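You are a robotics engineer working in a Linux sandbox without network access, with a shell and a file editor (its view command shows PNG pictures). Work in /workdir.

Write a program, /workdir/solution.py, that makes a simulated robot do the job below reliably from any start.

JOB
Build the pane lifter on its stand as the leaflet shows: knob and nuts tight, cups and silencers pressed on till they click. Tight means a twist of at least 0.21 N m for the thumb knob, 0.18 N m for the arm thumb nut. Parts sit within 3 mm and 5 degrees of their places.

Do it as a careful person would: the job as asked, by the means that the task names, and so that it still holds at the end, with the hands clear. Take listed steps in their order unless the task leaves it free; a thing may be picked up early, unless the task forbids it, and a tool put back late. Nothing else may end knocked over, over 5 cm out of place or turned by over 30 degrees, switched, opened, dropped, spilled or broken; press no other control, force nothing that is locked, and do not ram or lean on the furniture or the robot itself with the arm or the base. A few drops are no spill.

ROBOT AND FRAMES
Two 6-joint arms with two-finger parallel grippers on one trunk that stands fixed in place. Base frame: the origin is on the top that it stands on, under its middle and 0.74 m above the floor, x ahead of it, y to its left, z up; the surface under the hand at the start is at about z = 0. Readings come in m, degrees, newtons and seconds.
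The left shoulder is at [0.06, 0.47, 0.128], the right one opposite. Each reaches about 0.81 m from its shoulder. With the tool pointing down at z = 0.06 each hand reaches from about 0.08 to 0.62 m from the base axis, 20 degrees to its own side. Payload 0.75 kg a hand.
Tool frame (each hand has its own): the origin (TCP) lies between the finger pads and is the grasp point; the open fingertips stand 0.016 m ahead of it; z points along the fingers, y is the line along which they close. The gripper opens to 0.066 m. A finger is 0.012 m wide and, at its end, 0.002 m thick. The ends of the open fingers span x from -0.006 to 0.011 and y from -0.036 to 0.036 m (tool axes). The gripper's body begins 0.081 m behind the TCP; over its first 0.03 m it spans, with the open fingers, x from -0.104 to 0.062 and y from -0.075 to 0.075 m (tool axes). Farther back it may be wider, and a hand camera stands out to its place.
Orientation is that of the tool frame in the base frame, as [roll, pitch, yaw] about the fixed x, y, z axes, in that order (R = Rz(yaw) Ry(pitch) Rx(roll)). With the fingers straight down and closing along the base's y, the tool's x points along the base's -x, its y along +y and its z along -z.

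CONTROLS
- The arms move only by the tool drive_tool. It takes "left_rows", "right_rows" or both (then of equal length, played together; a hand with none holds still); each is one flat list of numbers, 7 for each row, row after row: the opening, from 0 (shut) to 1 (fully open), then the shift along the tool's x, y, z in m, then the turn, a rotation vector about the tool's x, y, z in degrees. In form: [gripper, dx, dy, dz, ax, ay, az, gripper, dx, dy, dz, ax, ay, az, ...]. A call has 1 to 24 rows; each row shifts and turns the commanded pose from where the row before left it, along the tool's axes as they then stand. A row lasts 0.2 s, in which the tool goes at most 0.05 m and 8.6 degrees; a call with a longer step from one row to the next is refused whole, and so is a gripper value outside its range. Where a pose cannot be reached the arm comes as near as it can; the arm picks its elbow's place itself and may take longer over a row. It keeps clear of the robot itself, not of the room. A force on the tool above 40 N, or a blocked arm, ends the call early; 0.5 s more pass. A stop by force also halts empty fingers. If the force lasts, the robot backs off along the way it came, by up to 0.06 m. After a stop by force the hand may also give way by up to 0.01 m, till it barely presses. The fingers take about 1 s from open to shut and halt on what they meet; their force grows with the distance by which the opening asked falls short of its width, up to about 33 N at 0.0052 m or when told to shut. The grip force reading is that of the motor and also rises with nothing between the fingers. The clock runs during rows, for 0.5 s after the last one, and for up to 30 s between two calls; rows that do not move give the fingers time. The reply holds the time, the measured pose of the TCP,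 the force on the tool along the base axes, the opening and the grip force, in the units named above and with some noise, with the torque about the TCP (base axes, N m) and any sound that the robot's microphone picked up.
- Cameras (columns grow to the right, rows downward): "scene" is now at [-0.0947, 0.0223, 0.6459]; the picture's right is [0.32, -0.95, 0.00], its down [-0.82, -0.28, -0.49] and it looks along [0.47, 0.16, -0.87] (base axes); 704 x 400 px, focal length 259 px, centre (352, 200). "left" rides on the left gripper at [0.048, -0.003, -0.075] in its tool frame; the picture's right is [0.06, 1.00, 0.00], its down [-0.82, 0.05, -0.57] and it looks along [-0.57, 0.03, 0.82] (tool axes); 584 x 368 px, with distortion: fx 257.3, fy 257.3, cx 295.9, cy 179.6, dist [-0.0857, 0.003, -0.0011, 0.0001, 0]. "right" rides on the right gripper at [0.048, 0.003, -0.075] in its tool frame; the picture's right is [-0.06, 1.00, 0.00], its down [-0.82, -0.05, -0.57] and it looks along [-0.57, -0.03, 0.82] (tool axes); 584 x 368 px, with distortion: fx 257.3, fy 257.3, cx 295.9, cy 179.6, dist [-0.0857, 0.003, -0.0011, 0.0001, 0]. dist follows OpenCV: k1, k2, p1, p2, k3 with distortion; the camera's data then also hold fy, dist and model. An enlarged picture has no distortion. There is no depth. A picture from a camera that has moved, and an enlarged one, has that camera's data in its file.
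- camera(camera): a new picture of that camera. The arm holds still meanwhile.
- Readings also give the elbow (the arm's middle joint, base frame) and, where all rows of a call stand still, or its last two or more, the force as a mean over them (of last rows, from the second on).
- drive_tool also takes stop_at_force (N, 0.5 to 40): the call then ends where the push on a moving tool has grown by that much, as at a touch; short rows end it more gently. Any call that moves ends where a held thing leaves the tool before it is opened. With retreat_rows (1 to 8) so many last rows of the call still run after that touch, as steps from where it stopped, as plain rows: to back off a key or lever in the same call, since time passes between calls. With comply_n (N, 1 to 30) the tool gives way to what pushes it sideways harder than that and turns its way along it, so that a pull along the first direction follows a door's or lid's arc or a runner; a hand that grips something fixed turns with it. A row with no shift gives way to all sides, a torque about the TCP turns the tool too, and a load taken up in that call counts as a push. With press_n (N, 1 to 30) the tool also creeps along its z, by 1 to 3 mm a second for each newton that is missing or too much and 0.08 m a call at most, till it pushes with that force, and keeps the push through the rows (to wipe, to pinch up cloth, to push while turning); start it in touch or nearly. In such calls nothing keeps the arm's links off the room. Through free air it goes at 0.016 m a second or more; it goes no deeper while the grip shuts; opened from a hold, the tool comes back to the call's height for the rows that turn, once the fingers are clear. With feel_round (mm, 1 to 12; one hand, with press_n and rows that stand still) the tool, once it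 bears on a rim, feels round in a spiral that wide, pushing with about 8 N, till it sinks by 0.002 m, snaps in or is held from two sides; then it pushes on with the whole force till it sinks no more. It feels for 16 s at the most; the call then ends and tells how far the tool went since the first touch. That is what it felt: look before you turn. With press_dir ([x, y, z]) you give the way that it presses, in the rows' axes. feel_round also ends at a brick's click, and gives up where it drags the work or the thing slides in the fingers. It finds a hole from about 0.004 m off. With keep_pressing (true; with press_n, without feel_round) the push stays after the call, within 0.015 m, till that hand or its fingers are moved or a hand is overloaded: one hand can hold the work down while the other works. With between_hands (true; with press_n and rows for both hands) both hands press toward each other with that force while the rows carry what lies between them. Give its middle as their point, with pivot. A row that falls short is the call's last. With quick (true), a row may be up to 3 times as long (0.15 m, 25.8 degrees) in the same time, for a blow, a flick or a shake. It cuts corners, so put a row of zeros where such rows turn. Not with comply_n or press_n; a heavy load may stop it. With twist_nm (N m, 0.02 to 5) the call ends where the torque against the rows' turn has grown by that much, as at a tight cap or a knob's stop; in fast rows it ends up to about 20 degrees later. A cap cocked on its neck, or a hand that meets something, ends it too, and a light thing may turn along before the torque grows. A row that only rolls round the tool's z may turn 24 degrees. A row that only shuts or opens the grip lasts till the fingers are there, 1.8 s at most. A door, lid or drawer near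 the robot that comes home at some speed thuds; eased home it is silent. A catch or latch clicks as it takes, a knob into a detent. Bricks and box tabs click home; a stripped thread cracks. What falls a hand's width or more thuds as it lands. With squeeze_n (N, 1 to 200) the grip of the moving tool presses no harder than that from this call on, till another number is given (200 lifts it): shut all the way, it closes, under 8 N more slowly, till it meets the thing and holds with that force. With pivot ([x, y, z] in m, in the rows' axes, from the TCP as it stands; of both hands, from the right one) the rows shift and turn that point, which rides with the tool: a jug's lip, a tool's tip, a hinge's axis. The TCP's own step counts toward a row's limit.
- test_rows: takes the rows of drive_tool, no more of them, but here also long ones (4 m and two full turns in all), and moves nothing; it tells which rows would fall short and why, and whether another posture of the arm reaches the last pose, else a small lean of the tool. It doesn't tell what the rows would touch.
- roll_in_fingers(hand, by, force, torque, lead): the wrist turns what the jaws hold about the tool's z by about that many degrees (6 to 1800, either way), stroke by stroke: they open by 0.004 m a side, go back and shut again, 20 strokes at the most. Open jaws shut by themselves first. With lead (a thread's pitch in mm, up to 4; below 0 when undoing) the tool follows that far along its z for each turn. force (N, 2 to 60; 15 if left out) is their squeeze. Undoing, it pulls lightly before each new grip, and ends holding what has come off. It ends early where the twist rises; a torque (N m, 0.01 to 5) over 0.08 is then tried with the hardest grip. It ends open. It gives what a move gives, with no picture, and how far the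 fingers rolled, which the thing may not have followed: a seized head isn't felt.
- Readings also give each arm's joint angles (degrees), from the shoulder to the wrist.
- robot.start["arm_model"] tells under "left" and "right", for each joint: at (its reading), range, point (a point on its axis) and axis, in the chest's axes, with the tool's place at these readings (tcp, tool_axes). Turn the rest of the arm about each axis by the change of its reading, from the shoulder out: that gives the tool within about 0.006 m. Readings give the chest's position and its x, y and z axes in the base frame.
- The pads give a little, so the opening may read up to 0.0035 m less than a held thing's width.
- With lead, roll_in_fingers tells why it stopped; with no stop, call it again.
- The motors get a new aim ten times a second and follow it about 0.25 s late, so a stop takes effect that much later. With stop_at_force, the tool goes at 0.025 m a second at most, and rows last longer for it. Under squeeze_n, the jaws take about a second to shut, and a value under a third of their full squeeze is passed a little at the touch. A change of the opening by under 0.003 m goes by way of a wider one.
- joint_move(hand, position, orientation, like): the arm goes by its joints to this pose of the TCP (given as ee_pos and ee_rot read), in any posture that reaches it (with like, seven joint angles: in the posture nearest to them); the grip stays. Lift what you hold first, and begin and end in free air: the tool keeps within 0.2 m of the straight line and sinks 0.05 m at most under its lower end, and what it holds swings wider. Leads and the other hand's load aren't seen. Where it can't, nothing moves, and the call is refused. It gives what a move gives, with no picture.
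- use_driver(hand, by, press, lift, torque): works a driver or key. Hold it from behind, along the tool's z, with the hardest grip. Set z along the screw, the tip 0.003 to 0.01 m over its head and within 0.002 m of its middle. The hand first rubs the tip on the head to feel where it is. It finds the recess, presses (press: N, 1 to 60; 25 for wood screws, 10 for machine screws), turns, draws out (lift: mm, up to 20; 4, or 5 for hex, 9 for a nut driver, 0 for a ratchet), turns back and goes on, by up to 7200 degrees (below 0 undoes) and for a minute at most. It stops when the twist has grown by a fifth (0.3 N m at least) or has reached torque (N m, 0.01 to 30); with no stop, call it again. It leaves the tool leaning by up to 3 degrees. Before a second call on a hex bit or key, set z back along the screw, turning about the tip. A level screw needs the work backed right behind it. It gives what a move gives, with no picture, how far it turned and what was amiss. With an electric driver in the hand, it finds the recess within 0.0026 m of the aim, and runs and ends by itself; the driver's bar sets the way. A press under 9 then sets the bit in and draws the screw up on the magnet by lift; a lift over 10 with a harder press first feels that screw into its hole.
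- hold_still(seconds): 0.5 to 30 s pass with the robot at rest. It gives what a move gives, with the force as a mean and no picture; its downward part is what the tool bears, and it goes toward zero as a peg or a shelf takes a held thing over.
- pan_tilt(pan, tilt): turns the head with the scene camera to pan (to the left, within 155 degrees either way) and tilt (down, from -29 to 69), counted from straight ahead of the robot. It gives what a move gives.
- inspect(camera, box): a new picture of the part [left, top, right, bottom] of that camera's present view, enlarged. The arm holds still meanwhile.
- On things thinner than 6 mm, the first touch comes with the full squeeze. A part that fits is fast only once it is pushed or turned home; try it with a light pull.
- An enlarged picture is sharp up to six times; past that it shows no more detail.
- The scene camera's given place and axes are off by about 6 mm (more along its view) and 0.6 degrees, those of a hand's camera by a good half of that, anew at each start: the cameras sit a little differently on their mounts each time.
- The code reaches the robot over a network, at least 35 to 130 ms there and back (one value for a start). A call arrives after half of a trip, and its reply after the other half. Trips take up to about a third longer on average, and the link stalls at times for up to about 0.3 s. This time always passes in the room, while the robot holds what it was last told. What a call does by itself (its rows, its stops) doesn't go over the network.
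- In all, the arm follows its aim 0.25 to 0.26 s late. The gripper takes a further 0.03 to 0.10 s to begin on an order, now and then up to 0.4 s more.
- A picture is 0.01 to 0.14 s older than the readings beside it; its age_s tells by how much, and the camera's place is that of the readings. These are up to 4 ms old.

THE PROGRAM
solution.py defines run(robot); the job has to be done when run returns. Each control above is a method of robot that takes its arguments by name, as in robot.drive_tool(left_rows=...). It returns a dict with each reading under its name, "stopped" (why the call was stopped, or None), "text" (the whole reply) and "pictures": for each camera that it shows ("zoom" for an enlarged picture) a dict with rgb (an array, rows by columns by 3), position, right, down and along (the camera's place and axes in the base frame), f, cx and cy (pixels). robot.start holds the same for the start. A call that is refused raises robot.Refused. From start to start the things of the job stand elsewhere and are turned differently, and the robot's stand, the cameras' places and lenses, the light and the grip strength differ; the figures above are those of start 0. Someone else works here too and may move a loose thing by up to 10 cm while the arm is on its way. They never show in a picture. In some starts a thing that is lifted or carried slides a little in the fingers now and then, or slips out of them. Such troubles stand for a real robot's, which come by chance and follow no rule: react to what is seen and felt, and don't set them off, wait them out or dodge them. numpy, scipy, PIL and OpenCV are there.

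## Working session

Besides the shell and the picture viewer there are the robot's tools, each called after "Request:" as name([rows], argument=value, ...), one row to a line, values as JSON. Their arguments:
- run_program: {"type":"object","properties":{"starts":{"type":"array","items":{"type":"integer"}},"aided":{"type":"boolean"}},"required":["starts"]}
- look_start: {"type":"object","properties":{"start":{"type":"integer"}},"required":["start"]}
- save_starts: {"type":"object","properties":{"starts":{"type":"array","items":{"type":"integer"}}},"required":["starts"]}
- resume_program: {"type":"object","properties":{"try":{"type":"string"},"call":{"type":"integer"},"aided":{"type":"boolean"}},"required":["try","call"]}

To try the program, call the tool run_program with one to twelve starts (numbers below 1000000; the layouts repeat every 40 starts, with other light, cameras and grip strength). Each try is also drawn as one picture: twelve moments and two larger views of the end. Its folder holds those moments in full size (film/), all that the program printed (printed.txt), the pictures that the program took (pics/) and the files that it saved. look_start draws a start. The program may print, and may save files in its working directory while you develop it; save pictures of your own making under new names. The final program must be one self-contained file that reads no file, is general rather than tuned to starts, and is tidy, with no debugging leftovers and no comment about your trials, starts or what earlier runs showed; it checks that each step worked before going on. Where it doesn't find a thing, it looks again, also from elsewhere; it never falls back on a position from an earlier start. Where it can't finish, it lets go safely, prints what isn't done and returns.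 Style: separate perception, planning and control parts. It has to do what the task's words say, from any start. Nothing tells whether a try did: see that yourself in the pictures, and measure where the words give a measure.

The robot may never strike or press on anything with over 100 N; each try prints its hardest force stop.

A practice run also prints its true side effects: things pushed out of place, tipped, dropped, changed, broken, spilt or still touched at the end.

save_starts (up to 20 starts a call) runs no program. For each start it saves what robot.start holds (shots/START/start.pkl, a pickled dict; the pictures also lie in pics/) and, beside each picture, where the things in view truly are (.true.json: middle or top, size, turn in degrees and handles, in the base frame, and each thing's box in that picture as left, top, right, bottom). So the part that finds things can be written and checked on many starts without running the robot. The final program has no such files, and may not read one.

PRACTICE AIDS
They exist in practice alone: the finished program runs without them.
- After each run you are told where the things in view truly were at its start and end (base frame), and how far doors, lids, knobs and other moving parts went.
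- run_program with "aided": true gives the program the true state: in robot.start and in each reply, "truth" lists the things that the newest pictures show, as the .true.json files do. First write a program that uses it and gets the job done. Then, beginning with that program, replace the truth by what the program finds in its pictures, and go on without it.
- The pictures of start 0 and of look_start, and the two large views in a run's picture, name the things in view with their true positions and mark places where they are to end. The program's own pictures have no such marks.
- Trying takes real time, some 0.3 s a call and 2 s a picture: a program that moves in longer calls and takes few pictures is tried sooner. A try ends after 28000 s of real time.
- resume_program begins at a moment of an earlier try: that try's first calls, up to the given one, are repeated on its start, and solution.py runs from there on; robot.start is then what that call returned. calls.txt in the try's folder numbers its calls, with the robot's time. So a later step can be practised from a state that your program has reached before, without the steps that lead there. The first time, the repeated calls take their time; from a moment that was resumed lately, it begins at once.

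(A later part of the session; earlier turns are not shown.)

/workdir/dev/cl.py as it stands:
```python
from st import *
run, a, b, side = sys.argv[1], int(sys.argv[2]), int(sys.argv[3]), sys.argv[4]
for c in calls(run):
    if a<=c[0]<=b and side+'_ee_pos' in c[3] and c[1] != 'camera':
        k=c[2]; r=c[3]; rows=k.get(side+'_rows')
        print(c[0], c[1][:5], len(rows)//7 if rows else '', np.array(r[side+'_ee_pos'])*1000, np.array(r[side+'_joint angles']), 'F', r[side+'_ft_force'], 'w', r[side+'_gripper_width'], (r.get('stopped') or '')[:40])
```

Request:
run_program(starts=[160,161,162,163,164,165,131,133,135,136,137,138])

```text
start 160: the program ran to its end; ended at 264 s after 212 calls; force stops 0; side effects: none; picture: runs/043_start160/film.png
truly, at the start (base frame, m): main beam middle [0.145, 0.222, 0.018], turned 86.0 degrees; vacuum ejector middle [0.374, 0.522, 0.011], turned 156.0 degrees; cross arm middle [0.273, 0.279, 0.025], turned 71.0 degrees; buffer sleeve middle [0.243, 0.215, 0.012], turned -53.0 degrees; buffer sleeve middle [0.187, 0.01, 0.012], turned -57.0 degrees; cross arm middle [0.416, 0.401, 0.025], turned -94.0 degrees; buffer sleeve middle [0.153, -0.116, 0.012], turned -128.0 degrees; buffer sleeve middle [0.393, -0.07, 0.012], turned 33.0 degrees; thumb knob middle [0.306, -0.303, 0.01], turned -143.0 degrees; arm thumb nut middle [0.319, -0.102, 0.008], turned -72.0 degrees; exhaust silencer middle [0.09, -0.242, 0.016], turned 66.0 degrees; bellows suction cup middle [0.282, -0.201, 0.016], turned 81.0 degrees; bellows suction cup middle [0.377, -0.208, 0.016], turned -33.0 degrees; arm thumb nut middle [0.386, -0.141, 0.008], turned 142.0 degrees; exhaust silencer middle [0.367, -0.03, 0.016], turned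 -77.0 degrees; bellows suction cup middle [0.634, -0.216, 0.016], turned -55.0 degrees
truly, at the end (base frame, m): main beam middle [0.359, 0.131, 0.068], turned -90.0 degrees; vacuum ejector middle [0.359, 0.131, 0.073], turned -90.0 degrees; cross arm middle [0.273, 0.279, 0.025], turned 71.0 degrees; buffer sleeve middle [0.243, 0.215, 0.012], turned -53.0 degrees; buffer sleeve middle [0.187, 0.01, 0.012], turned -57.0 degrees; cross arm middle [0.416, 0.401, 0.025], turned -94.0 degrees; buffer sleeve middle [0.153, -0.116, 0.012], turned -128.0 degrees; buffer sleeve middle [0.393, -0.07, 0.012], turned 33.0 degrees; thumb knob middle [0.306, -0.303, 0.01], turned -143.0 degrees; arm thumb nut middle [0.319, -0.102, 0.008], turned -72.0 degrees; exhaust silencer middle [0.09, -0.242, 0.016], turned 66.0 degrees; bellows suction cup middle [0.282, -0.201, 0.016], turned 81.0 degrees; bellows suction cup middle [0.377, -0.208, 0.016], turned -33.0 degrees; arm thumb nut middle [0.386, -0.141, 0.008], turned 142.0 degrees; exhaust silencer middle [0.359, 0.172, 0.091], turned -93.0 degrees; bellows suction cup middle [0.634, -0.216, 0.016], turned -55.0 degrees
264s c212 The pane lifter is built.
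cpu 19 mem 166

start 161: the program ran to its end; ended at 335 s after 257 calls; force stops 0; side effects: none; picture: runs/043_start161/film.png
truly, at the start (base frame, m): main beam middle [0.052, 0.273, 0.018], turned -113.0 degrees; vacuum ejector middle [0.431, 0.462, 0.011], turned 52.0 degrees; cross arm middle [0.225, 0.225, 0.025], turned 98.0 degrees; buffer sleeve middle [0.279, -0.322, 0.012], turned 124.0 degrees; buffer sleeve middle [0.118, -0.034, 0.012], turned 125.0 degrees; cross arm middle [0.353, 0.363, 0.025], turned -94.0 degrees; buffer sleeve middle [0.204, -0.439, 0.012], turned 6.0 degrees; buffer sleeve middle [0.382, -0.407, 0.012], turned -171.0 degrees; thumb knob middle [0.202, -0.09, 0.01], turned 177.0 degrees; arm thumb nut middle [0.515, -0.304, 0.008], turned -133.0 degrees; exhaust silencer middle [0.318, -0.071, 0.016], turned 79.0 degrees; bellows suction cup middle [0.144, 0.045, 0.016], turned 131.0 degrees; bellows suction cup middle [0.382, 0.04, 0.016], turned 131.0 degrees; arm thumb nut middle [0.1, -0.107, 0.008], turned -178.0 degrees; exhaust silencer middle [0.214, -0.204, 0.016], turned 110.0 degrees; bellows suction cup middle [0.413, -0.099, 0.016], turned -44.0 degrees
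truly, at the end (base frame, m): main beam middle [0.26, 0.03, 0.068], turned 90.0 degrees; vacuum ejector middle [0.26, 0.03, 0.073], turned 89.0 degrees; cross arm middle [0.225, 0.225, 0.025], turned 98.0 degrees; buffer sleeve middle [0.279, -0.322, 0.012], turned 124.0 degrees; buffer sleeve middle [0.118, -0.034, 0.012], turned 125.0 degrees; cross arm middle [0.353, 0.363, 0.025], turned -94.0 degrees; buffer sleeve middle [0.204, -0.439, 0.012], turned 6.0 degrees; buffer sleeve middle [0.382, -0.407, 0.012], turned -171.0 degrees; thumb knob middle [0.202, -0.09, 0.01], turned 177.0 degrees; arm thumb nut middle [0.515, -0.304, 0.008], turned -133.0 degrees; exhaust silencer middle [0.142, -0.193, 0.016], turned 79.0 degrees; bellows suction cup middle [0.144, 0.045, 0.016], turned 131.0 degrees; bellows suction cup middle [0.382, 0.04, 0.016], turned 131.0 degrees; arm thumb nut middle [0.1, -0.107, 0.008], turned -178.0 degrees; exhaust silencer middle [0.261, 0.071, 0.091], turned -54.0 degrees; bellows suction cup middle [0.413, -0.099, 0.016], turned -44.0 degrees
335s c257 The pane lifter is built.
cpu 29 mem 165

start 162: the program ran to its end; ended at 452 s after 364 calls; force stops 0; side effects: pl ejector is still touched; picture: runs/043_start162/film.png
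truly, at the start (base frame, m): main beam middle [0.115, 0.253, 0.018], turned 177.0 degrees; vacuum ejector middle [0.441, 0.345, 0.011], turned -64.0 degrees; cross arm middle [0.389, 0.488, 0.025], turned -95.0 degrees; buffer sleeve middle [0.329, -0.034, 0.012], turned 180.0 degrees; buffer sleeve middle [0.201, 0.174, 0.012], turned -13.0 degrees; cross arm middle [0.27, 0.511, 0.025], turned -7.0 degrees; buffer sleeve middle [0.113, -0.2, 0.012], turned 32.0 degrees; buffer sleeve middle [0.437, -0.125, 0.012], turned 139.0 degrees; thumb knob middle [0.568, -0.278, 0.01], turned 122.0 degrees; arm thumb nut middle [0.258, -0.302, 0.008], turned 95.0 degrees; exhaust silencer middle [0.492, -0.308, 0.016], turned -19.0 degrees; bellows suction cup middle [0.449, 0.224, 0.016], turned 66.0 degrees; bellows suction cup middle [0.237, -0.001, 0.016], turned -163.0 degrees; arm thumb nut middle [0.486, -0.017, 0.008], turned 39.0 degrees; exhaust silencer middle [0.36, -0.087, 0.016], turned -65.0 degrees; bellows suction cup middle [0.408, 0.002, 0.016], turned 146.0 degrees
truly, at the end (base frame, m): main beam middle [0.36, 0.13, 0.068], turned 90.0 degrees; vacuum ejector middle [0.315, 0.47, 0.278], turned -179.0 degrees; cross arm middle [0.389, 0.488, 0.025], turned -95.0 degrees; buffer sleeve middle [0.329, -0.034, 0.012], turned 180.0 degrees; buffer sleeve middle [0.201, 0.174, 0.012], turned -13.0 degrees; cross arm middle [0.27, 0.511, 0.025], turned -7.0 degrees; buffer sleeve middle [0.113, -0.2, 0.012], turned 32.0 degrees; buffer sleeve middle [0.437, -0.125, 0.012], turned 139.0 degrees; thumb knob middle [0.568, -0.278, 0.01], turned 122.0 degrees; arm thumb nut middle [0.258, -0.302, 0.008], turned 95.0 degrees; exhaust silencer middle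 [0.492, -0.308, 0.016], turned -19.0 degrees; bellows suction cup middle [0.321, 0.36, 0.016], turned -106.0 degrees; bellows suction cup middle [0.237, -0.001, 0.016], turned -163.0 degrees; arm thumb nut middle [0.486, -0.017, 0.008], turned 39.0 degrees; exhaust silencer middle [0.36, -0.087, 0.016], turned -65.0 degrees; bellows suction cup middle [0.201, -0.216, 0.016], turned -33.0 degrees
289s c225 The label of the ejector could not be read
428s c347 Stopping: the ejector would not go on
452s c364 Not done: ejector, thumb knob, left cross arm, right cross arm, left thumb nut, right thumb nut, left silencer
cpu 37 mem 165

start 163: the program ran to its end; ended at 368 s after 290 calls; force stops 0; side effects: none; picture: runs/043_start163/film.png
truly, at the start (base frame, m): main beam middle [0.155, 0.277, 0.018], turned 90.0 degrees; vacuum ejector middle [0.294, 0.439, 0.011], turned -82.0 degrees; cross arm middle [0.542, 0.257, 0.025], turned 151.0 degrees; buffer sleeve middle [0.375, -0.041, 0.012], turned -106.0 degrees; buffer sleeve middle [0.327, -0.243, 0.012], turned -83.0 degrees; cross arm middle [0.371, 0.292, 0.025], turned -67.0 degrees; buffer sleeve middle [0.579, -0.238, 0.012], turned -52.0 degrees; buffer sleeve middle [0.637, -0.298, 0.012], turned 157.0 degrees; thumb knob middle [0.398, -0.179, 0.01], turned -55.0 degrees; arm thumb nut middle [0.512, -0.021, 0.008], turned -35.0 degrees; exhaust silencer middle [0.263, -0.055, 0.016], turned -50.0 degrees; bellows suction cup middle [0.413, 0.202, 0.016], turned -68.0 degrees; bellows suction cup middle [0.392, -0.328, 0.016], turned -179.0 degrees; arm thumb nut middle [0.533, 0.058, 0.008], turned 97.0 degrees; exhaust silencer middle [0.427, -0.261, 0.016], turned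 49.0 degrees; bellows suction cup middle [0.182, 0.017, 0.016], turned -127.0 degrees
truly, at the end (base frame, m): main beam middle [0.409, 0.081, 0.068], turned -90.0 degrees; vacuum ejector middle [0.41, 0.081, 0.073], turned -91.0 degrees; cross arm middle [0.542, 0.257, 0.025], turned 151.0 degrees; buffer sleeve middle [0.142, -0.203, 0.012], turned 74.0 degrees; buffer sleeve middle [0.327, -0.243, 0.012], turned -83.0 degrees; cross arm middle [0.371, 0.292, 0.025], turned -67.0 degrees; buffer sleeve middle [0.579, -0.238, 0.012], turned -52.0 degrees; buffer sleeve middle [0.637, -0.298, 0.012], turned 157.0 degrees; thumb knob middle [0.398, -0.179, 0.01], turned -55.0 degrees; arm thumb nut middle [0.303, -0.321, 0.008], turned 81.0 degrees; exhaust silencer middle [0.411, 0.122, 0.091], turned -56.0 degrees; bellows suction cup middle [0.243, 0.22, 0.016], turned 125.0 degrees; bellows suction cup middle [0.392, -0.328, 0.016], turned -179.0 degrees; arm thumb nut middle [0.533, 0.058, 0.008], turned 97.0 degrees; exhaust silencer middle [0.427, -0.261, 0.016], turned 49.0 degrees; bellows suction cup middle [0.182, 0.017, 0.016], turned -127.0 degrees
367s c290 The pane lifter is built.
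cpu 27 mem 166

start 164: the program ran to its end; ended at 286 s after 217 calls; force stops 0; side effects: none; picture: runs/043_start164/film.png
truly, at the start (base frame, m): main beam middle [0.152, 0.116, 0.018], turned 60.0 degrees; vacuum ejector middle [0.363, 0.454, 0.011], turned 151.0 degrees; cross arm middle [0.364, 0.175, 0.025], turned -175.0 degrees; buffer sleeve middle [0.156, -0.074, 0.012], turned -79.0 degrees; buffer sleeve middle [0.054, -0.341, 0.012], turned -40.0 degrees; cross arm middle [0.196, 0.314, 0.025], turned 156.0 degrees; buffer sleeve middle [0.2, -0.199, 0.012], turned -35.0 degrees; buffer sleeve middle [0.362, -0.242, 0.012], turned -103.0 degrees; thumb knob middle [0.328, -0.325, 0.01], turned 119.0 degrees; arm thumb nut middle [0.254, -0.306, 0.008], turned -32.0 degrees; exhaust silencer middle [0.206, -0.284, 0.016], turned -129.0 degrees; bellows suction cup middle [0.122, -0.182, 0.016], turned -129.0 degrees; bellows suction cup middle [0.189, -0.405, 0.016], turned -107.0 degrees; arm thumb nut middle [0.135, -0.286, 0.008], turned -24.0 degrees; exhaust silencer middle [0.381, -0.048, 0.016], turned -32.0 degrees; bellows suction cup middle [0.448, -0.446, 0.016], turned -28.0 degrees
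truly, at the end (base frame, m): main beam middle [0.26, -0.02, 0.068], turned -90.0 degrees; vacuum ejector middle [0.26, -0.019, 0.073], turned -91.0 degrees; cross arm middle [0.364, 0.175, 0.025], turned -175.0 degrees; buffer sleeve middle [0.156, -0.074, 0.012], turned -79.0 degrees; buffer sleeve middle [0.054, -0.341, 0.012], turned -40.0 degrees; cross arm middle [0.196, 0.314, 0.025], turned 156.0 degrees; buffer sleeve middle [0.2, -0.199, 0.012], turned -35.0 degrees; buffer sleeve middle [0.362, -0.242, 0.012], turned -103.0 degrees; thumb knob middle [0.328, -0.325, 0.01], turned 119.0 degrees; arm thumb nut middle [0.254, -0.306, 0.008], turned -32.0 degrees; exhaust silencer middle [0.261, 0.022, 0.091], turned -40.0 degrees; bellows suction cup middle [0.122, -0.182, 0.016], turned -129.0 degrees; bellows suction cup middle [0.189, -0.405, 0.016], turned -107.0 degrees; arm thumb nut middle [0.135, -0.286, 0.008], turned -24.0 degrees; exhaust silencer middle [0.381, -0.048, 0.016], turned -32.0 degrees; bellows suction cup middle [0.448, -0.446, 0.016], turned -28.0 degrees
286s c217 The pane lifter is built.
cpu 23 mem 161

start 165: the program ran to its end; ended at 425 s after 356 calls; force stops 0; side effects: none; picture: runs/043_start165/film.png
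truly, at the start (base frame, m): main beam middle [0.115, 0.154, 0.018], turned -90.0 degrees; vacuum ejector middle [0.274, 0.438, 0.011], turned 159.0 degrees; cross arm middle [0.215, 0.369, 0.025], turned 87.0 degrees; buffer sleeve middle [0.2, -0.321, 0.012], turned -100.0 degrees; buffer sleeve middle [0.275, -0.079, 0.012], turned 97.0 degrees; cross arm middle [0.304, 0.26, 0.025], turned -60.0 degrees; buffer sleeve middle [0.366, -0.2, 0.012], turned 7.0 degrees; buffer sleeve middle [0.167, 0.102, 0.012], turned -35.0 degrees; thumb knob middle [0.369, -0.025, 0.01], turned 73.0 degrees; arm thumb nut middle [0.195, -0.016, 0.008], turned -105.0 degrees; exhaust silencer middle [0.28, -0.174, 0.016], turned -172.0 degrees; bellows suction cup middle [0.262, -0.242, 0.016], turned -31.0 degrees; bellows suction cup middle [0.116, -0.312, 0.016], turned -59.0 degrees; arm thumb nut middle [0.149, -0.1, 0.008], turned 155.0 degrees; exhaust silencer middle [0.25, -0.334, 0.016], turned -33.0 degrees; bellows suction cup middle [0.273, -0.008, 0.016], turned -37.0 degrees
truly, at the end (base frame, m): main beam middle [0.26, 0.13, 0.068], turned 90.0 degrees; vacuum ejector middle [0.26, 0.13, 0.073], turned 92.0 degrees; cross arm middle [0.215, 0.369, 0.025], turned 87.0 degrees; buffer sleeve middle [0.2, -0.321, 0.012], turned -100.0 degrees; buffer sleeve middle [0.275, -0.079, 0.012], turned 97.0 degrees; cross arm middle [0.361, 0.341, 0.025], turned 120.0 degrees; buffer sleeve middle [0.366, -0.2, 0.012], turned 7.0 degrees; buffer sleeve middle [0.167, 0.102, 0.012], turned -35.0 degrees; thumb knob middle [0.369, -0.025, 0.01], turned 73.0 degrees; arm thumb nut middle [0.195, -0.016, 0.008], turned -105.0 degrees; exhaust silencer middle [0.259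, 0.171, 0.091], turned 143.0 degrees; bellows suction cup middle [0.262, -0.242, 0.016], turned -31.0 degrees; bellows suction cup middle [0.116, -0.312, 0.016], turned -59.0 degrees; arm thumb nut middle [0.149, -0.1, 0.008], turned 155.0 degrees; exhaust silencer middle [0.25, -0.334, 0.016], turned -33.0 degrees; bellows suction cup middle [0.34, -0.394, 0.016], turned 146.0 degrees
425s c356 The pane lifter is built.
cpu 40 mem 176

start 131: the program ran to its end; ended at 661 s after 510 calls; force stops 0; side effects: none; picture: runs/043_start131/film.png
truly, at the start (base frame, m): main beam middle [0.139, -0.007, 0.018], turned -64.0 degrees; vacuum ejector middle [0.247, 0.466, 0.011], turned -107.0 degrees; cross arm middle [0.393, 0.2, 0.025], turned 103.0 degrees; buffer sleeve middle [0.263, -0.154, 0.012], turned -117.0 degrees; buffer sleeve middle [0.413, -0.343, 0.012], turned -59.0 degrees; cross arm middle [0.187, 0.313, 0.025], turned 67.0 degrees; buffer sleeve middle [0.066, -0.297, 0.012], turned 164.0 degrees; buffer sleeve middle [0.276, -0.24, 0.012], turned 116.0 degrees; thumb knob middle [0.432, -0.26, 0.01], turned -10.0 degrees; arm thumb nut middle [0.372, 0.059, 0.008], turned 47.0 degrees; exhaust silencer middle [0.368, -0.027, 0.016], turned -30.0 degrees; bellows suction cup middle [0.246, -0.327, 0.016], turned 74.0 degrees; bellows suction cup middle [0.224, -0.469, 0.016], turned 79.0 degrees; arm thumb nut middle [0.182, -0.17, 0.008], turned -77.0 degrees; exhaust silencer middle [0.13, -0.3, 0.016], turned -45.0 degrees; bellows suction cup middle [0.346, -0.129, 0.016], turned 4.0 degrees
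truly, at the end (base frame, m): main beam middle [0.261, 0.03, 0.068], turned 90.0 degrees; vacuum ejector middle [0.261, 0.031, 0.073], turned 90.0 degrees; cross arm middle [0.261, -0.068, 0.087], turned 90.0 degrees; buffer sleeve middle [0.263, -0.154, 0.012], turned -117.0 degrees; buffer sleeve middle [0.413, -0.343, 0.012], turned -59.0 degrees; cross arm middle [0.26, 0.127, 0.087], turned 90.0 degrees; buffer sleeve middle [0.066, -0.297, 0.012], turned 164.0 degrees; buffer sleeve middle [0.276, -0.24, 0.012], turned 116.0 degrees; thumb knob middle [0.26, 0.03, 0.093], turned 169.0 degrees; arm thumb nut middle [0.372, 0.059, 0.008], turned 47.0 degrees; exhaust silencer middle [0.368, -0.027, 0.016], turned -30.0 degrees; bellows suction cup middle [0.246, -0.327, 0.016], turned 74.0 degrees; bellows suction cup middle [0.224, -0.469, 0.016], turned 79.0 degrees; arm thumb nut middle [0.182, -0.17, 0.008], turned -77.0 degrees; exhaust silencer middle [0.13, -0.3, 0.016], turned -45.0 degrees; bellows suction cup middle [0.346, -0.129, 0.016], turned 4.0 degrees
660s c510 The pane lifter is built.
cpu 30 mem 180

start 133: the program ran to its end; ended at 655 s after 466 calls; force stops 0; side effects: none; picture: runs/043_start133/film.png
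truly, at the start (base frame, m): main beam middle [0.332, 0.366, 0.018], turned 96.0 degrees; vacuum ejector middle [0.494, 0.326, 0.011], turned -44.0 degrees; cross arm middle [0.379, 0.184, 0.025], turned 93.0 degrees; buffer sleeve middle [0.362, -0.222, 0.012], turned -116.0 degrees; buffer sleeve middle [0.257, 0.081, 0.012], turned 27.0 degrees; cross arm middle [0.152, 0.212, 0.025], turned -35.0 degrees; buffer sleeve middle [0.224, -0.318, 0.012], turned 30.0 degrees; buffer sleeve middle [0.521, -0.208, 0.012], turned 47.0 degrees; thumb knob middle [0.507, -0.06, 0.01], turned 13.0 degrees; arm thumb nut middle [0.507, 0.17, 0.008], turned -12.0 degrees; exhaust silencer middle [0.374, -0.443, 0.016], turned 176.0 degrees; bellows suction cup middle [0.18, 0.024, 0.016], turned -54.0 degrees; bellows suction cup middle [0.441, 0.094, 0.016], turned 131.0 degrees; arm thumb nut middle [0.374, -0.298, 0.008], turned 148.0 degrees; exhaust silencer middle [0.541, -0.323, 0.016], turned 64.0 degrees; bellows suction cup middle [0.462, -0.161, 0.016], turned -176.0 degrees
truly, at the end (base frame, m): main beam middle [0.361, 0.03, 0.068], turned -90.0 degrees; vacuum ejector middle [0.36, 0.031, 0.073], turned 90.0 degrees; cross arm middle [0.361, -0.067, 0.087], turned 89.0 degrees; buffer sleeve middle [0.362, -0.222, 0.012], turned -116.0 degrees; buffer sleeve middle [0.257, 0.081, 0.012], turned 27.0 degrees; cross arm middle [0.36, 0.127, 0.087], turned -90.0 degrees; buffer sleeve middle [0.224, -0.318, 0.012], turned 30.0 degrees; buffer sleeve middle [0.521, -0.208, 0.012], turned 47.0 degrees; thumb knob middle [0.36, 0.03, 0.093], turned -156.0 degrees; arm thumb nut middle [0.507, 0.17, 0.008], turned -12.0 degrees; exhaust silencer middle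 [0.374, -0.443, 0.016], turned 176.0 degrees; bellows suction cup middle [0.18, 0.024, 0.016], turned -54.0 degrees; bellows suction cup middle [0.439, 0.238, 0.016], turned -49.0 degrees; arm thumb nut middle [0.374, -0.298, 0.008], turned 148.0 degrees; exhaust silencer middle [0.541, -0.323, 0.016], turned 64.0 degrees; bellows suction cup middle [0.462, -0.161, 0.016], turned -176.0 degrees
655s c466 The pane lifter is built.
cpu 53 mem 185

start 135: the program ran to its end; ended at 632 s after 496 calls; force stops 0; side effects: none; picture: runs/043_start135/film.png
truly, at the start (base frame, m): main beam middle [0.21, 0.298, 0.018], turned 110.0 degrees; vacuum ejector middle [0.442, 0.498, 0.011], turned 96.0 degrees; cross arm middle [0.656, 0.46, 0.025], turned 33.0 degrees; buffer sleeve middle [0.552, 0.058, 0.012], turned 78.0 degrees; buffer sleeve middle [0.165, 0.025, 0.012], turned 75.0 degrees; cross arm middle [0.455, 0.354, 0.025], turned -51.0 degrees; buffer sleeve middle [0.239, -0.087, 0.012], turned -107.0 degrees; buffer sleeve middle [0.484, -0.046, 0.012], turned 130.0 degrees; thumb knob middle [0.467, -0.131, 0.01], turned 30.0 degrees; arm thumb nut middle [0.601, -0.348, 0.008], turned 140.0 degrees; exhaust silencer middle [0.328, -0.25, 0.016], turned 134.0 degrees; bellows suction cup middle [0.299, -0.023, 0.016], turned -3.0 degrees; bellows suction cup middle [0.16, -0.095, 0.016], turned 63.0 degrees; arm thumb nut middle [0.369, -0.083, 0.008], turned 28.0 degrees; exhaust silencer middle [0.232, -0.266, 0.016], turned -49.0 degrees; bellows suction cup middle [0.15, -0.282, 0.016], turned 140.0 degrees
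truly, at the end (base frame, m): main beam middle [0.409, 0.081, 0.068], turned 90.0 degrees; vacuum ejector middle [0.409, 0.081, 0.073], turned 90.0 degrees; cross arm middle [0.409, -0.017, 0.087], turned -90.0 degrees; buffer sleeve middle [0.552, 0.058, 0.012], turned 78.0 degrees; buffer sleeve middle [0.165, 0.025, 0.012], turned 75.0 degrees; cross arm middle [0.409, 0.178, 0.087], turned -90.0 degrees; buffer sleeve middle [0.239, -0.087, 0.012], turned -107.0 degrees; buffer sleeve middle [0.484, -0.046, 0.012], turned 130.0 degrees; thumb knob middle [0.41, 0.08, 0.093], turned 118.0 degrees; arm thumb nut middle [0.601, -0.348, 0.008], turned 140.0 degrees; exhaust silencer middle [0.328, -0.25, 0.016], turned 134.0 degrees; bellows suction cup middle [0.299, -0.023, 0.016], turned -3.0 degrees; bellows suction cup middle [0.16, -0.095, 0.016], turned 63.0 degrees; arm thumb nut middle [0.369, -0.083, 0.008], turned 28.0 degrees; exhaust silencer middle [0.232, -0.266, 0.016], turned -49.0 degrees; bellows suction cup middle [0.15, -0.282, 0.016], turned 140.0 degrees
632s c496 The pane lifter is built.
cpu 48 mem 162

start 136: the program ran to its end; ended at 772 s after 561 calls; force stops 0; side effects: none; picture: runs/043_start136/film.png
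truly, at the start (base frame, m): main beam middle [0.136, 0.23, 0.018], turned -161.0 degrees; vacuum ejector middle [0.478, 0.471, 0.011], turned 140.0 degrees; cross arm middle [0.503, 0.157, 0.025], turned -173.0 degrees; buffer sleeve middle [0.195, -0.094, 0.012], turned -90.0 degrees; buffer sleeve middle [0.441, -0.415, 0.012], turned 130.0 degrees; cross arm middle [0.469, 0.32, 0.025], turned -54.0 degrees; buffer sleeve middle [0.3, -0.018, 0.012], turned -40.0 degrees; buffer sleeve middle [0.299, -0.064, 0.012], turned 150.0 degrees; thumb knob middle [0.518, -0.063, 0.01], turned -58.0 degrees; arm thumb nut middle [0.223, 0.048, 0.008], turned 92.0 degrees; exhaust silencer middle [0.433, -0.029, 0.016], turned 136.0 degrees; bellows suction cup middle [0.304, -0.126, 0.016], turned 84.0 degrees; bellows suction cup middle [0.347, -0.249, 0.016], turned -43.0 degrees; arm thumb nut middle [0.278, 0.029, 0.008], turned -140.0 degrees; exhaust silencer middle [0.614, -0.185, 0.016], turned 96.0 degrees; bellows suction cup middle [0.131, 0.053, 0.016], turned -170.0 degrees
truly, at the end (base frame, m): main beam middle [0.36, 0.13, 0.068], turned -90.0 degrees; vacuum ejector middle [0.36, 0.131, 0.073], turned -90.0 degrees; cross arm middle [0.361, 0.033, 0.087], turned 90.0 degrees; buffer sleeve middle [0.195, -0.094, 0.012], turned -90.0 degrees; buffer sleeve middle [0.441, -0.415, 0.012], turned 130.0 degrees; cross arm middle [0.36, 0.228, 0.087], turned -90.0 degrees; buffer sleeve middle [0.3, -0.018, 0.012], turned -40.0 degrees; buffer sleeve middle [0.299, -0.064, 0.012], turned 150.0 degrees; thumb knob middle [0.36, 0.13, 0.093], turned 150.0 degrees; arm thumb nut middle [0.223, 0.048, 0.008], turned 92.0 degrees; exhaust silencer middle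 [0.433, -0.029, 0.016], turned 136.0 degrees; bellows suction cup middle [0.304, -0.126, 0.016], turned 84.0 degrees; bellows suction cup middle [0.347, -0.249, 0.016], turned -43.0 degrees; arm thumb nut middle [0.218, -0.239, 0.008], turned 36.0 degrees; exhaust silencer middle [0.614, -0.185, 0.016], turned 96.0 degrees; bellows suction cup middle [0.131, 0.053, 0.016], turned -170.0 degrees
772s c561 The pane lifter is built.
cpu 36 mem 181

start 137: the program ran to its end; ended at 776 s after 600 calls; force stops 0; side effects: none; picture: runs/043_start137/film.png
truly, at the start (base frame, m): main beam middle [0.144, 0.262, 0.018], turned -86.0 degrees; vacuum ejector middle [0.241, 0.346, 0.011], turned 96.0 degrees; cross arm middle [0.398, 0.239, 0.025], turned 130.0 degrees; buffer sleeve middle [0.436, -0.122, 0.012], turned -114.0 degrees; buffer sleeve middle [0.425, -0.335, 0.012], turned 74.0 degrees; cross arm middle [0.42, 0.384, 0.025], turned -33.0 degrees; buffer sleeve middle [0.282, -0.123, 0.012], turned -96.0 degrees; buffer sleeve middle [0.232, -0.061, 0.012], turned -19.0 degrees; thumb knob middle [0.155, 0.079, 0.01], turned -130.0 degrees; arm thumb nut middle [0.178, -0.217, 0.008], turned 107.0 degrees; exhaust silencer middle [0.304, -0.041, 0.016], turned 101.0 degrees; bellows suction cup middle [0.227, 0.223, 0.016], turned 23.0 degrees; bellows suction cup middle [0.225, -0.006, 0.016], turned -145.0 degrees; arm thumb nut middle [0.354, -0.141, 0.008], turned 161.0 degrees; exhaust silencer middle [0.096, -0.153, 0.016], turned 33.0 degrees; bellows suction cup middle [0.43, -0.267, 0.016], turned 30.0 degrees
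truly, at the end (base frame, m): main beam middle [0.31, 0.08, 0.068], turned -90.0 degrees; vacuum ejector middle [0.31, 0.08, 0.073], turned 90.0 degrees; cross arm middle [0.311, -0.017, 0.087], turned 90.0 degrees; buffer sleeve middle [0.436, -0.122, 0.012], turned -114.0 degrees; buffer sleeve middle [0.425, -0.335, 0.012], turned 74.0 degrees; cross arm middle [0.309, 0.177, 0.087], turned -89.0 degrees; buffer sleeve middle [0.282, -0.123, 0.012], turned -96.0 degrees; buffer sleeve middle [0.232, -0.061, 0.012], turned -19.0 degrees; thumb knob middle [0.31, 0.08, 0.093], turned -44.0 degrees; arm thumb nut middle [0.178, -0.217, 0.008], turned 107.0 degrees; exhaust silencer middle [0.302, -0.317, 0.016], turned -76.0 degrees; bellows suction cup middle [0.227, 0.223, 0.016], turned 23.0 degrees; bellows suction cup middle [0.282, -0.216, 0.016], turned 33.0 degrees; arm thumb nut middle [0.354, -0.141, 0.008], turned 161.0 degrees; exhaust silencer middle [0.096, -0.153, 0.016], turned 33.0 degrees; bellows suction cup middle [0.43, -0.267, 0.016], turned 30.0 degrees
776s c600 The pane lifter is built.
cpu 56 mem 185

start 138: the program ran to its end; ended at 682 s after 520 calls; force stops 0; side effects: none; picture: runs/043_start138/film.png
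truly, at the start (base frame, m): main beam middle [0.371, 0.338, 0.018], turned 48.0 degrees; vacuum ejector middle [0.595, 0.212, 0.011], turned -146.0 degrees; cross arm middle [0.187, 0.153, 0.025], turned 56.0 degrees; buffer sleeve middle [0.256, -0.396, 0.012], turned 79.0 degrees; buffer sleeve middle [0.324, -0.51, 0.012], turned 122.0 degrees; cross arm middle [0.448, 0.057, 0.025], turned 11.0 degrees; buffer sleeve middle [0.579, -0.49, 0.012], turned -130.0 degrees; buffer sleeve middle [0.421, -0.325, 0.012], turned -88.0 degrees; thumb knob middle [0.172, -0.557, 0.01], turned -51.0 degrees; arm thumb nut middle [0.24, -0.094, 0.008], turned 165.0 degrees; exhaust silencer middle [0.273, -0.489, 0.016], turned 174.0 degrees; bellows suction cup middle [0.289, -0.018, 0.016], turned 165.0 degrees; bellows suction cup middle [0.397, -0.269, 0.016], turned -41.0 degrees; arm thumb nut middle [0.136, -0.255, 0.008], turned 127.0 degrees; exhaust silencer middle [0.162, -0.322, 0.016], turned 11.0 degrees; bellows suction cup middle [0.278, -0.225, 0.016], turned -141.0 degrees
truly, at the end (base frame, m): main beam middle [0.41, -0.12, 0.068], turned -90.0 degrees; vacuum ejector middle [0.41, -0.12, 0.073], turned 90.0 degrees; cross arm middle [0.41, -0.217, 0.087], turned 89.0 degrees; buffer sleeve middle [0.256, -0.396, 0.012], turned 79.0 degrees; buffer sleeve middle [0.324, -0.51, 0.012], turned 122.0 degrees; cross arm middle [0.41, -0.023, 0.087], turned -90.0 degrees; buffer sleeve middle [0.579, -0.49, 0.012], turned -130.0 degrees; buffer sleeve middle [0.421, -0.325, 0.012], turned -88.0 degrees; thumb knob middle [0.41, -0.12, 0.093], turned -68.0 degrees; arm thumb nut middle [0.24, -0.094, 0.008], turned 165.0 degrees; exhaust silencer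 middle [0.273, -0.489, 0.016], turned 174.0 degrees; bellows suction cup middle [0.281, -0.042, 0.014], turned 155.0 degrees; bellows suction cup middle [0.397, -0.269, 0.016], turned -41.0 degrees; arm thumb nut middle [0.136, -0.255, 0.008], turned 127.0 degrees; exhaust silencer middle [0.162, -0.322, 0.016], turned 11.0 degrees; bellows suction cup middle [0.278, -0.225, 0.016], turned -141.0 degrees
682s c520 The pane lifter is built.
cpu 47 mem 166
```

```bash
cd /workdir/dev; for k in 160 161 162 163 164 165; do echo "== $k"; N=$(grep "DONE main" ../runs/043_start$k/log.txt | awk '{print substr($2,2)}'); ./ev 043_start$k $N | sed 's/the left arm was stopped: the held thing left the tool/lost/g; s/ejector/ej/g' | cut -c1-1700; done; grep -c INJECT ../runs/043_start13*/log.txt | paste -sd' '; grep -h LABEL ../runs/043_start13*/log.txt | paste -sd' '
```

```text
== 160
c87 DONE main beam aside 1 h -0 ang 2.1;c91 LABEL 0 0 ;c91 PICK ej upright left [372 524 11 ] lean 0;c102 MOUNT ej left [358 131 62];c103 INJECT ej row 3 of 24;c104 ## lost;c105 forget ej held [392 494 77];c108 add ej upright [383 513];c112 LABEL 0 0 ;c112 PICK ej upright left [383 512 11] lean 0;c123 MOUNT ej left [358 131 62];c124 INJECT ej row 7 of 24;c125 ## lost;c126 forget ej held [409 454 83];c129 add ej upright [401 476];c133 LABEL 0 0 ;c133 PICK ej upright left [401 476 11] lean 0;c144 MOUNT ej left [358 131 62];c177 DONE ej aside 0 h -0 ang 0.4;c177 PICK sil upright left [364 -28 19] lean 0;c191 MOUNT left sil left [357 173 74];c211 DONE left sil aside 0 h 1 ang 0.5;c212 ## The pane lifter is built.
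== 161
c139 DONE main beam aside 0 h 0 ang 0.5;c144 LABEL 0 0 swapped;c144 PICK ej inverted left [428 459 11 ] lean 45;c156 PUT edge [ 69 180] lean 45;c179 LABEL 0 0 ;c179 PICK ej edge left [ 80 179 52] lean 45;c189 MOUNT ej left [259 25 62];c222 DONE ej aside 0 h -0 ang 0.7;c222 PICK sil upright right [ 213 -210 19] lean 15;c233 MOUNT left sil right [258 66 75];c255 DONE left sil aside 1 h 0 ang 1.0;c257 ## The pane lifter is built.
== 162
c150 DONE main beam aside 0 h 0 ang 0.2;c155 LABEL 0 0 ;c155 PICK ej upright left [440 344 10] lean 0;c166 MOUNT ej left [359 128 62];c167 INJECT ej row 6 of 11;c168 ## lost;c169 forget ej held [359 127 136];c216 add ej upright [418 210];c222 LABEL 0 0 ;c225 ## The label of the ej could not be read;c225 PICK ej upright left [418 211 11] lean 15;c238 MOUNT ej left [361 130 62];c239 INJECT ej row 0 of 24;c240 ## lost;c241 forget ej held [416 209 118];c246 add ej lying [441 225];c260 LABEL 0 0 ;c260 PICK ej lying left [441 225 15] lean 0;c271 PUT upright spill [ 76 186] lean 48;c273 ## the left arm fell short of its route;c277 PUT upright spill [ 76 186] lean 48;c278 ## the left arm fell short of its route;c282 PUT upright spill [ 76 186] lean 48;c283 ## the left arm fell short of its route;c287 PUT upright spill [ 76 186] lean 48;c288 ## the left arm fell short of its route;c292 PUT upright spill [ 76 186] lean 48;c293 ## the left arm fell short of its route;c297 PUT upright spill [ 76 186] lean 48;c298 ## the left arm fell short of its route;c302 PUT upright spill [ 76 186] lean 48;c303 ## the left arm fell short of its route;c307 PUT upright spill [ 76 186] lean 48;c308 ## the left arm fell short of its route;c312 PUT upright spill [ 76 186] lean 48;c313 ## the left arm fell short of its route;c317 PUT upright spill [ 76 186] lean 48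;c318 ## the left arm fell short of its route;c322 PUT upright spill [ 76 186] lean 48;c323 ## the left arm fell short of its route;c327 PUT upright spill [ 76 186] lean 48;c328 ## the left arm fell short of its route;c332 PUT upright spill [ 76 186] lean 48;c333 ## the left arm fell short of its route;c337 PUT upright spill [ 76 186] lean 48;
== 163
c175 DONE main beam aside 0 h 0 ang 0.4;c179 LABEL 0 0 swapped;c179 PICK ej inverted left [291 442 11 ] lean 45;c190 PUT edge [129 200] lean 45;c213 LABEL 0 0 ;c213 PICK ej edge left [140 199 52] lean 45;c226 MOUNT ej left [407 82 62];c262 DONE ej aside 0 h -0 ang 0.7;c262 PICK sil upright left [260 -53 19] lean 0;c272 MOUNT left sil left [408 123 75];c289 DONE left sil aside 0 h 1 ang 0.2;c290 ## The pane lifter is built.
== 164
c84 DONE main beam aside 1 h 0 ang 0.3;c88 LABEL 0 0 ;c92 LABEL 0 0 ;c92 PICK ej upright left [359 456 11 ] lean 0;c103 MOUNT ej left [257 -19 62];c104 INJECT ej row 2 of 24;c105 ## lost;c106 forget ej held [381 426 80];c109 add ej upright [360 455];c113 LABEL 0 0 ;c117 LABEL 0 0 ;c117 PICK ej upright left [360 455 10] lean 0;c128 MOUNT ej left [257 -19 62];c129 INJECT ej row 8 of 24;c130 ## lost;c131 forget ej held [403 367 91];c134 add ej upright [393 401];c138 LABEL 0 0 ;c138 PICK ej upright left [393 401 11 ] lean 0;c149 MOUNT ej left [257 -19 62];c182 DONE ej aside 0 h -0 ang 0.4;c182 PICK sil upright right [ 203 -284 19] lean 0;c193 MOUNT left sil right [257 21 74];c216 DONE left sil aside 0 h 1 ang 0.6;c217 ## The pane lifter is built.
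== 165
c178 DONE main beam aside 0 h 0 ang 0.5;c183 LABEL 0 0 swapped;c187 LABEL 0 0 swapped;c187 PICK ej inverted left [271 436 10] lean 0;c197 PUT inverted [ 80 180] lean 0;c216 forget ej loose [ 78 179 10];c216 add ej upright [ 78 179];c218 LABEL 0 0 ;c218 ## the ej is not as it was seen;c225 LABEL 0 0 ;c225 PICK ej upright left [ 78 179 10] lean 0;c235 MOUNT ej left [258 127 62];c236 INJECT ej row 10 of 24;c237 ## lost;c238 forget ej held [107 163 117];c243 add ej upright [ 85 174];c259 LABEL 0 0 ;c259 PICK ej upright left [ 85 174 11 ] lean 0;c269 MOUNT ej left [259 127 62];c270 INJECT ej row 1 of 18;c271 ## lost;c272 forget ej held [116 156 85];c275 add ej upright [ 84 173];c279 LABEL 0 0 ;c279 PICK ej upright left [ 84 173 11] lean 0;c289 MOUNT ej left [259 127 62];c321 DONE ej aside 0 h -0 ang 0.6;c321 PICK sil upright left [ 280 -177 19] lean 30;c332 MOUNT left sil left [258 168 75];c355 DONE left sil aside 0 h 2 ang 0.5;c356 ## The pane lifter is built.
../runs/043_start131/log.txt:1 ../runs/043_start133/log.txt:3 ../runs/043_start135/log.txt:3 ../runs/043_start136/log.txt:3 ../runs/043_start137/log.txt:3 ../runs/043_start138/log.txt:3
134s c95  LABEL 0.83 0.22  214s c148  LABEL 0.80 0.20  124s c88  LABEL 0.82 0.22  174s c125  LABEL 0.84 0.21  240s c173  LABEL 0.83 0.23  218s c149  LABEL 0.87 0.22  257s c181  LABEL 0.81 0.21 
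```

```bash
cd /workdir; ls; wc -l parts/*.py; cd dev; OMP_NUM_THREADS=1 python3 cl.py 043_start162 268 282 left
```

```text
build.py
dev
parts
parts_037
parts_038
parts_039
parts_040
parts_041
parts_042
parts_043
pics
runs
shots
solution.py
src
start0
   276 parts/a_geom.py
   264 parts/b_models.py
   407 parts/c_vision.py
   417 parts/d_world.py
   512 parts/e_plan.py
   154 parts/f_control.py
   558 parts/g_job.py
  2588 total
268 joint  [438.3 226.3  37.5] [ 32.5  25.1   0.   92.2   0.8  62.1 149.9] F [2.3, -0.8, 4.6] w 0.0339 
269 joint  [437.9 226.6  37. ] [ 32.5  25.1   0.   92.3   0.8  62.1 149.9] F [2.2, -1.2, -0.4] w 0.0339 
270 drive 1 [437.9 226.   37.2] [ 32.5  25.1   0.   92.2   1.   62.  149.8] F [-0.9, -0.4, -0.5] w 0.0219 
271 drive 3 [438.2 225.7  81.1] [ 32.5  21.8   0.   88.5   1.   69.1 149.9] F [1.2, -0.9, -8.5] w 0.0219 
272 drive 24 [ 95.9 183.1 165.2] [105.4 -28.9   0.  140.1 -45.9  50.3 169.2] F [-2.8, -7.6, -0.2] w 0.0219 
273 drive 9 [ 69.9 194.3 122.3] [110.7 -28.1   0.  148.7 -52.5  42.4 174.9] F [-2.6, -0.1, 4.1] w 0.0219 
274 joint  [ 70.  194.8 121.8] [110.7 -28.1   0.  148.7 -52.4  42.5 175.1] F [3.8, 1.6, -2.7] w 0.0219 
275 joint  [ 69.7 196.7 131.4] [110.7 -29.6   0.  147.3 -48.9  44.7 170.8] F [-0.2, -1.4, -8.2] w 0.0219 
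276 drive 3 [ 68.9 194.6 165.3] [110.7 -33.    0.  142.5 -44.   49.7 163.3] F [-0.8, -1.2, -7.4] w 0.0219 
278 drive 9 [ 69.7 194.3 124.4] [111.2 -28.3   0.  148.5 -52.6  43.1 175.8] F [-0.9, -0.2, 4.3] w 0.0219 
279 joint  [ 68.6 195.3 123. ] [111.2 -28.3   0.  148.5 -51.8  43.1 175.1] F [-0.2, -1.0, -4.7] w 0.0219 
280 joint  [ 69.3 197.  132.6] [111.3 -29.7   0.  147.2 -49.2  45.4 171.7] F [0.9, -1.5, -8.5] w 0.0219 
281 drive 3 [ 67.6 195.4 166.5] [111.2 -33.1   0.  142.4 -43.8  50.1 163.4] F [-0.2, -1.5, -8.3] w 0.0219 
```

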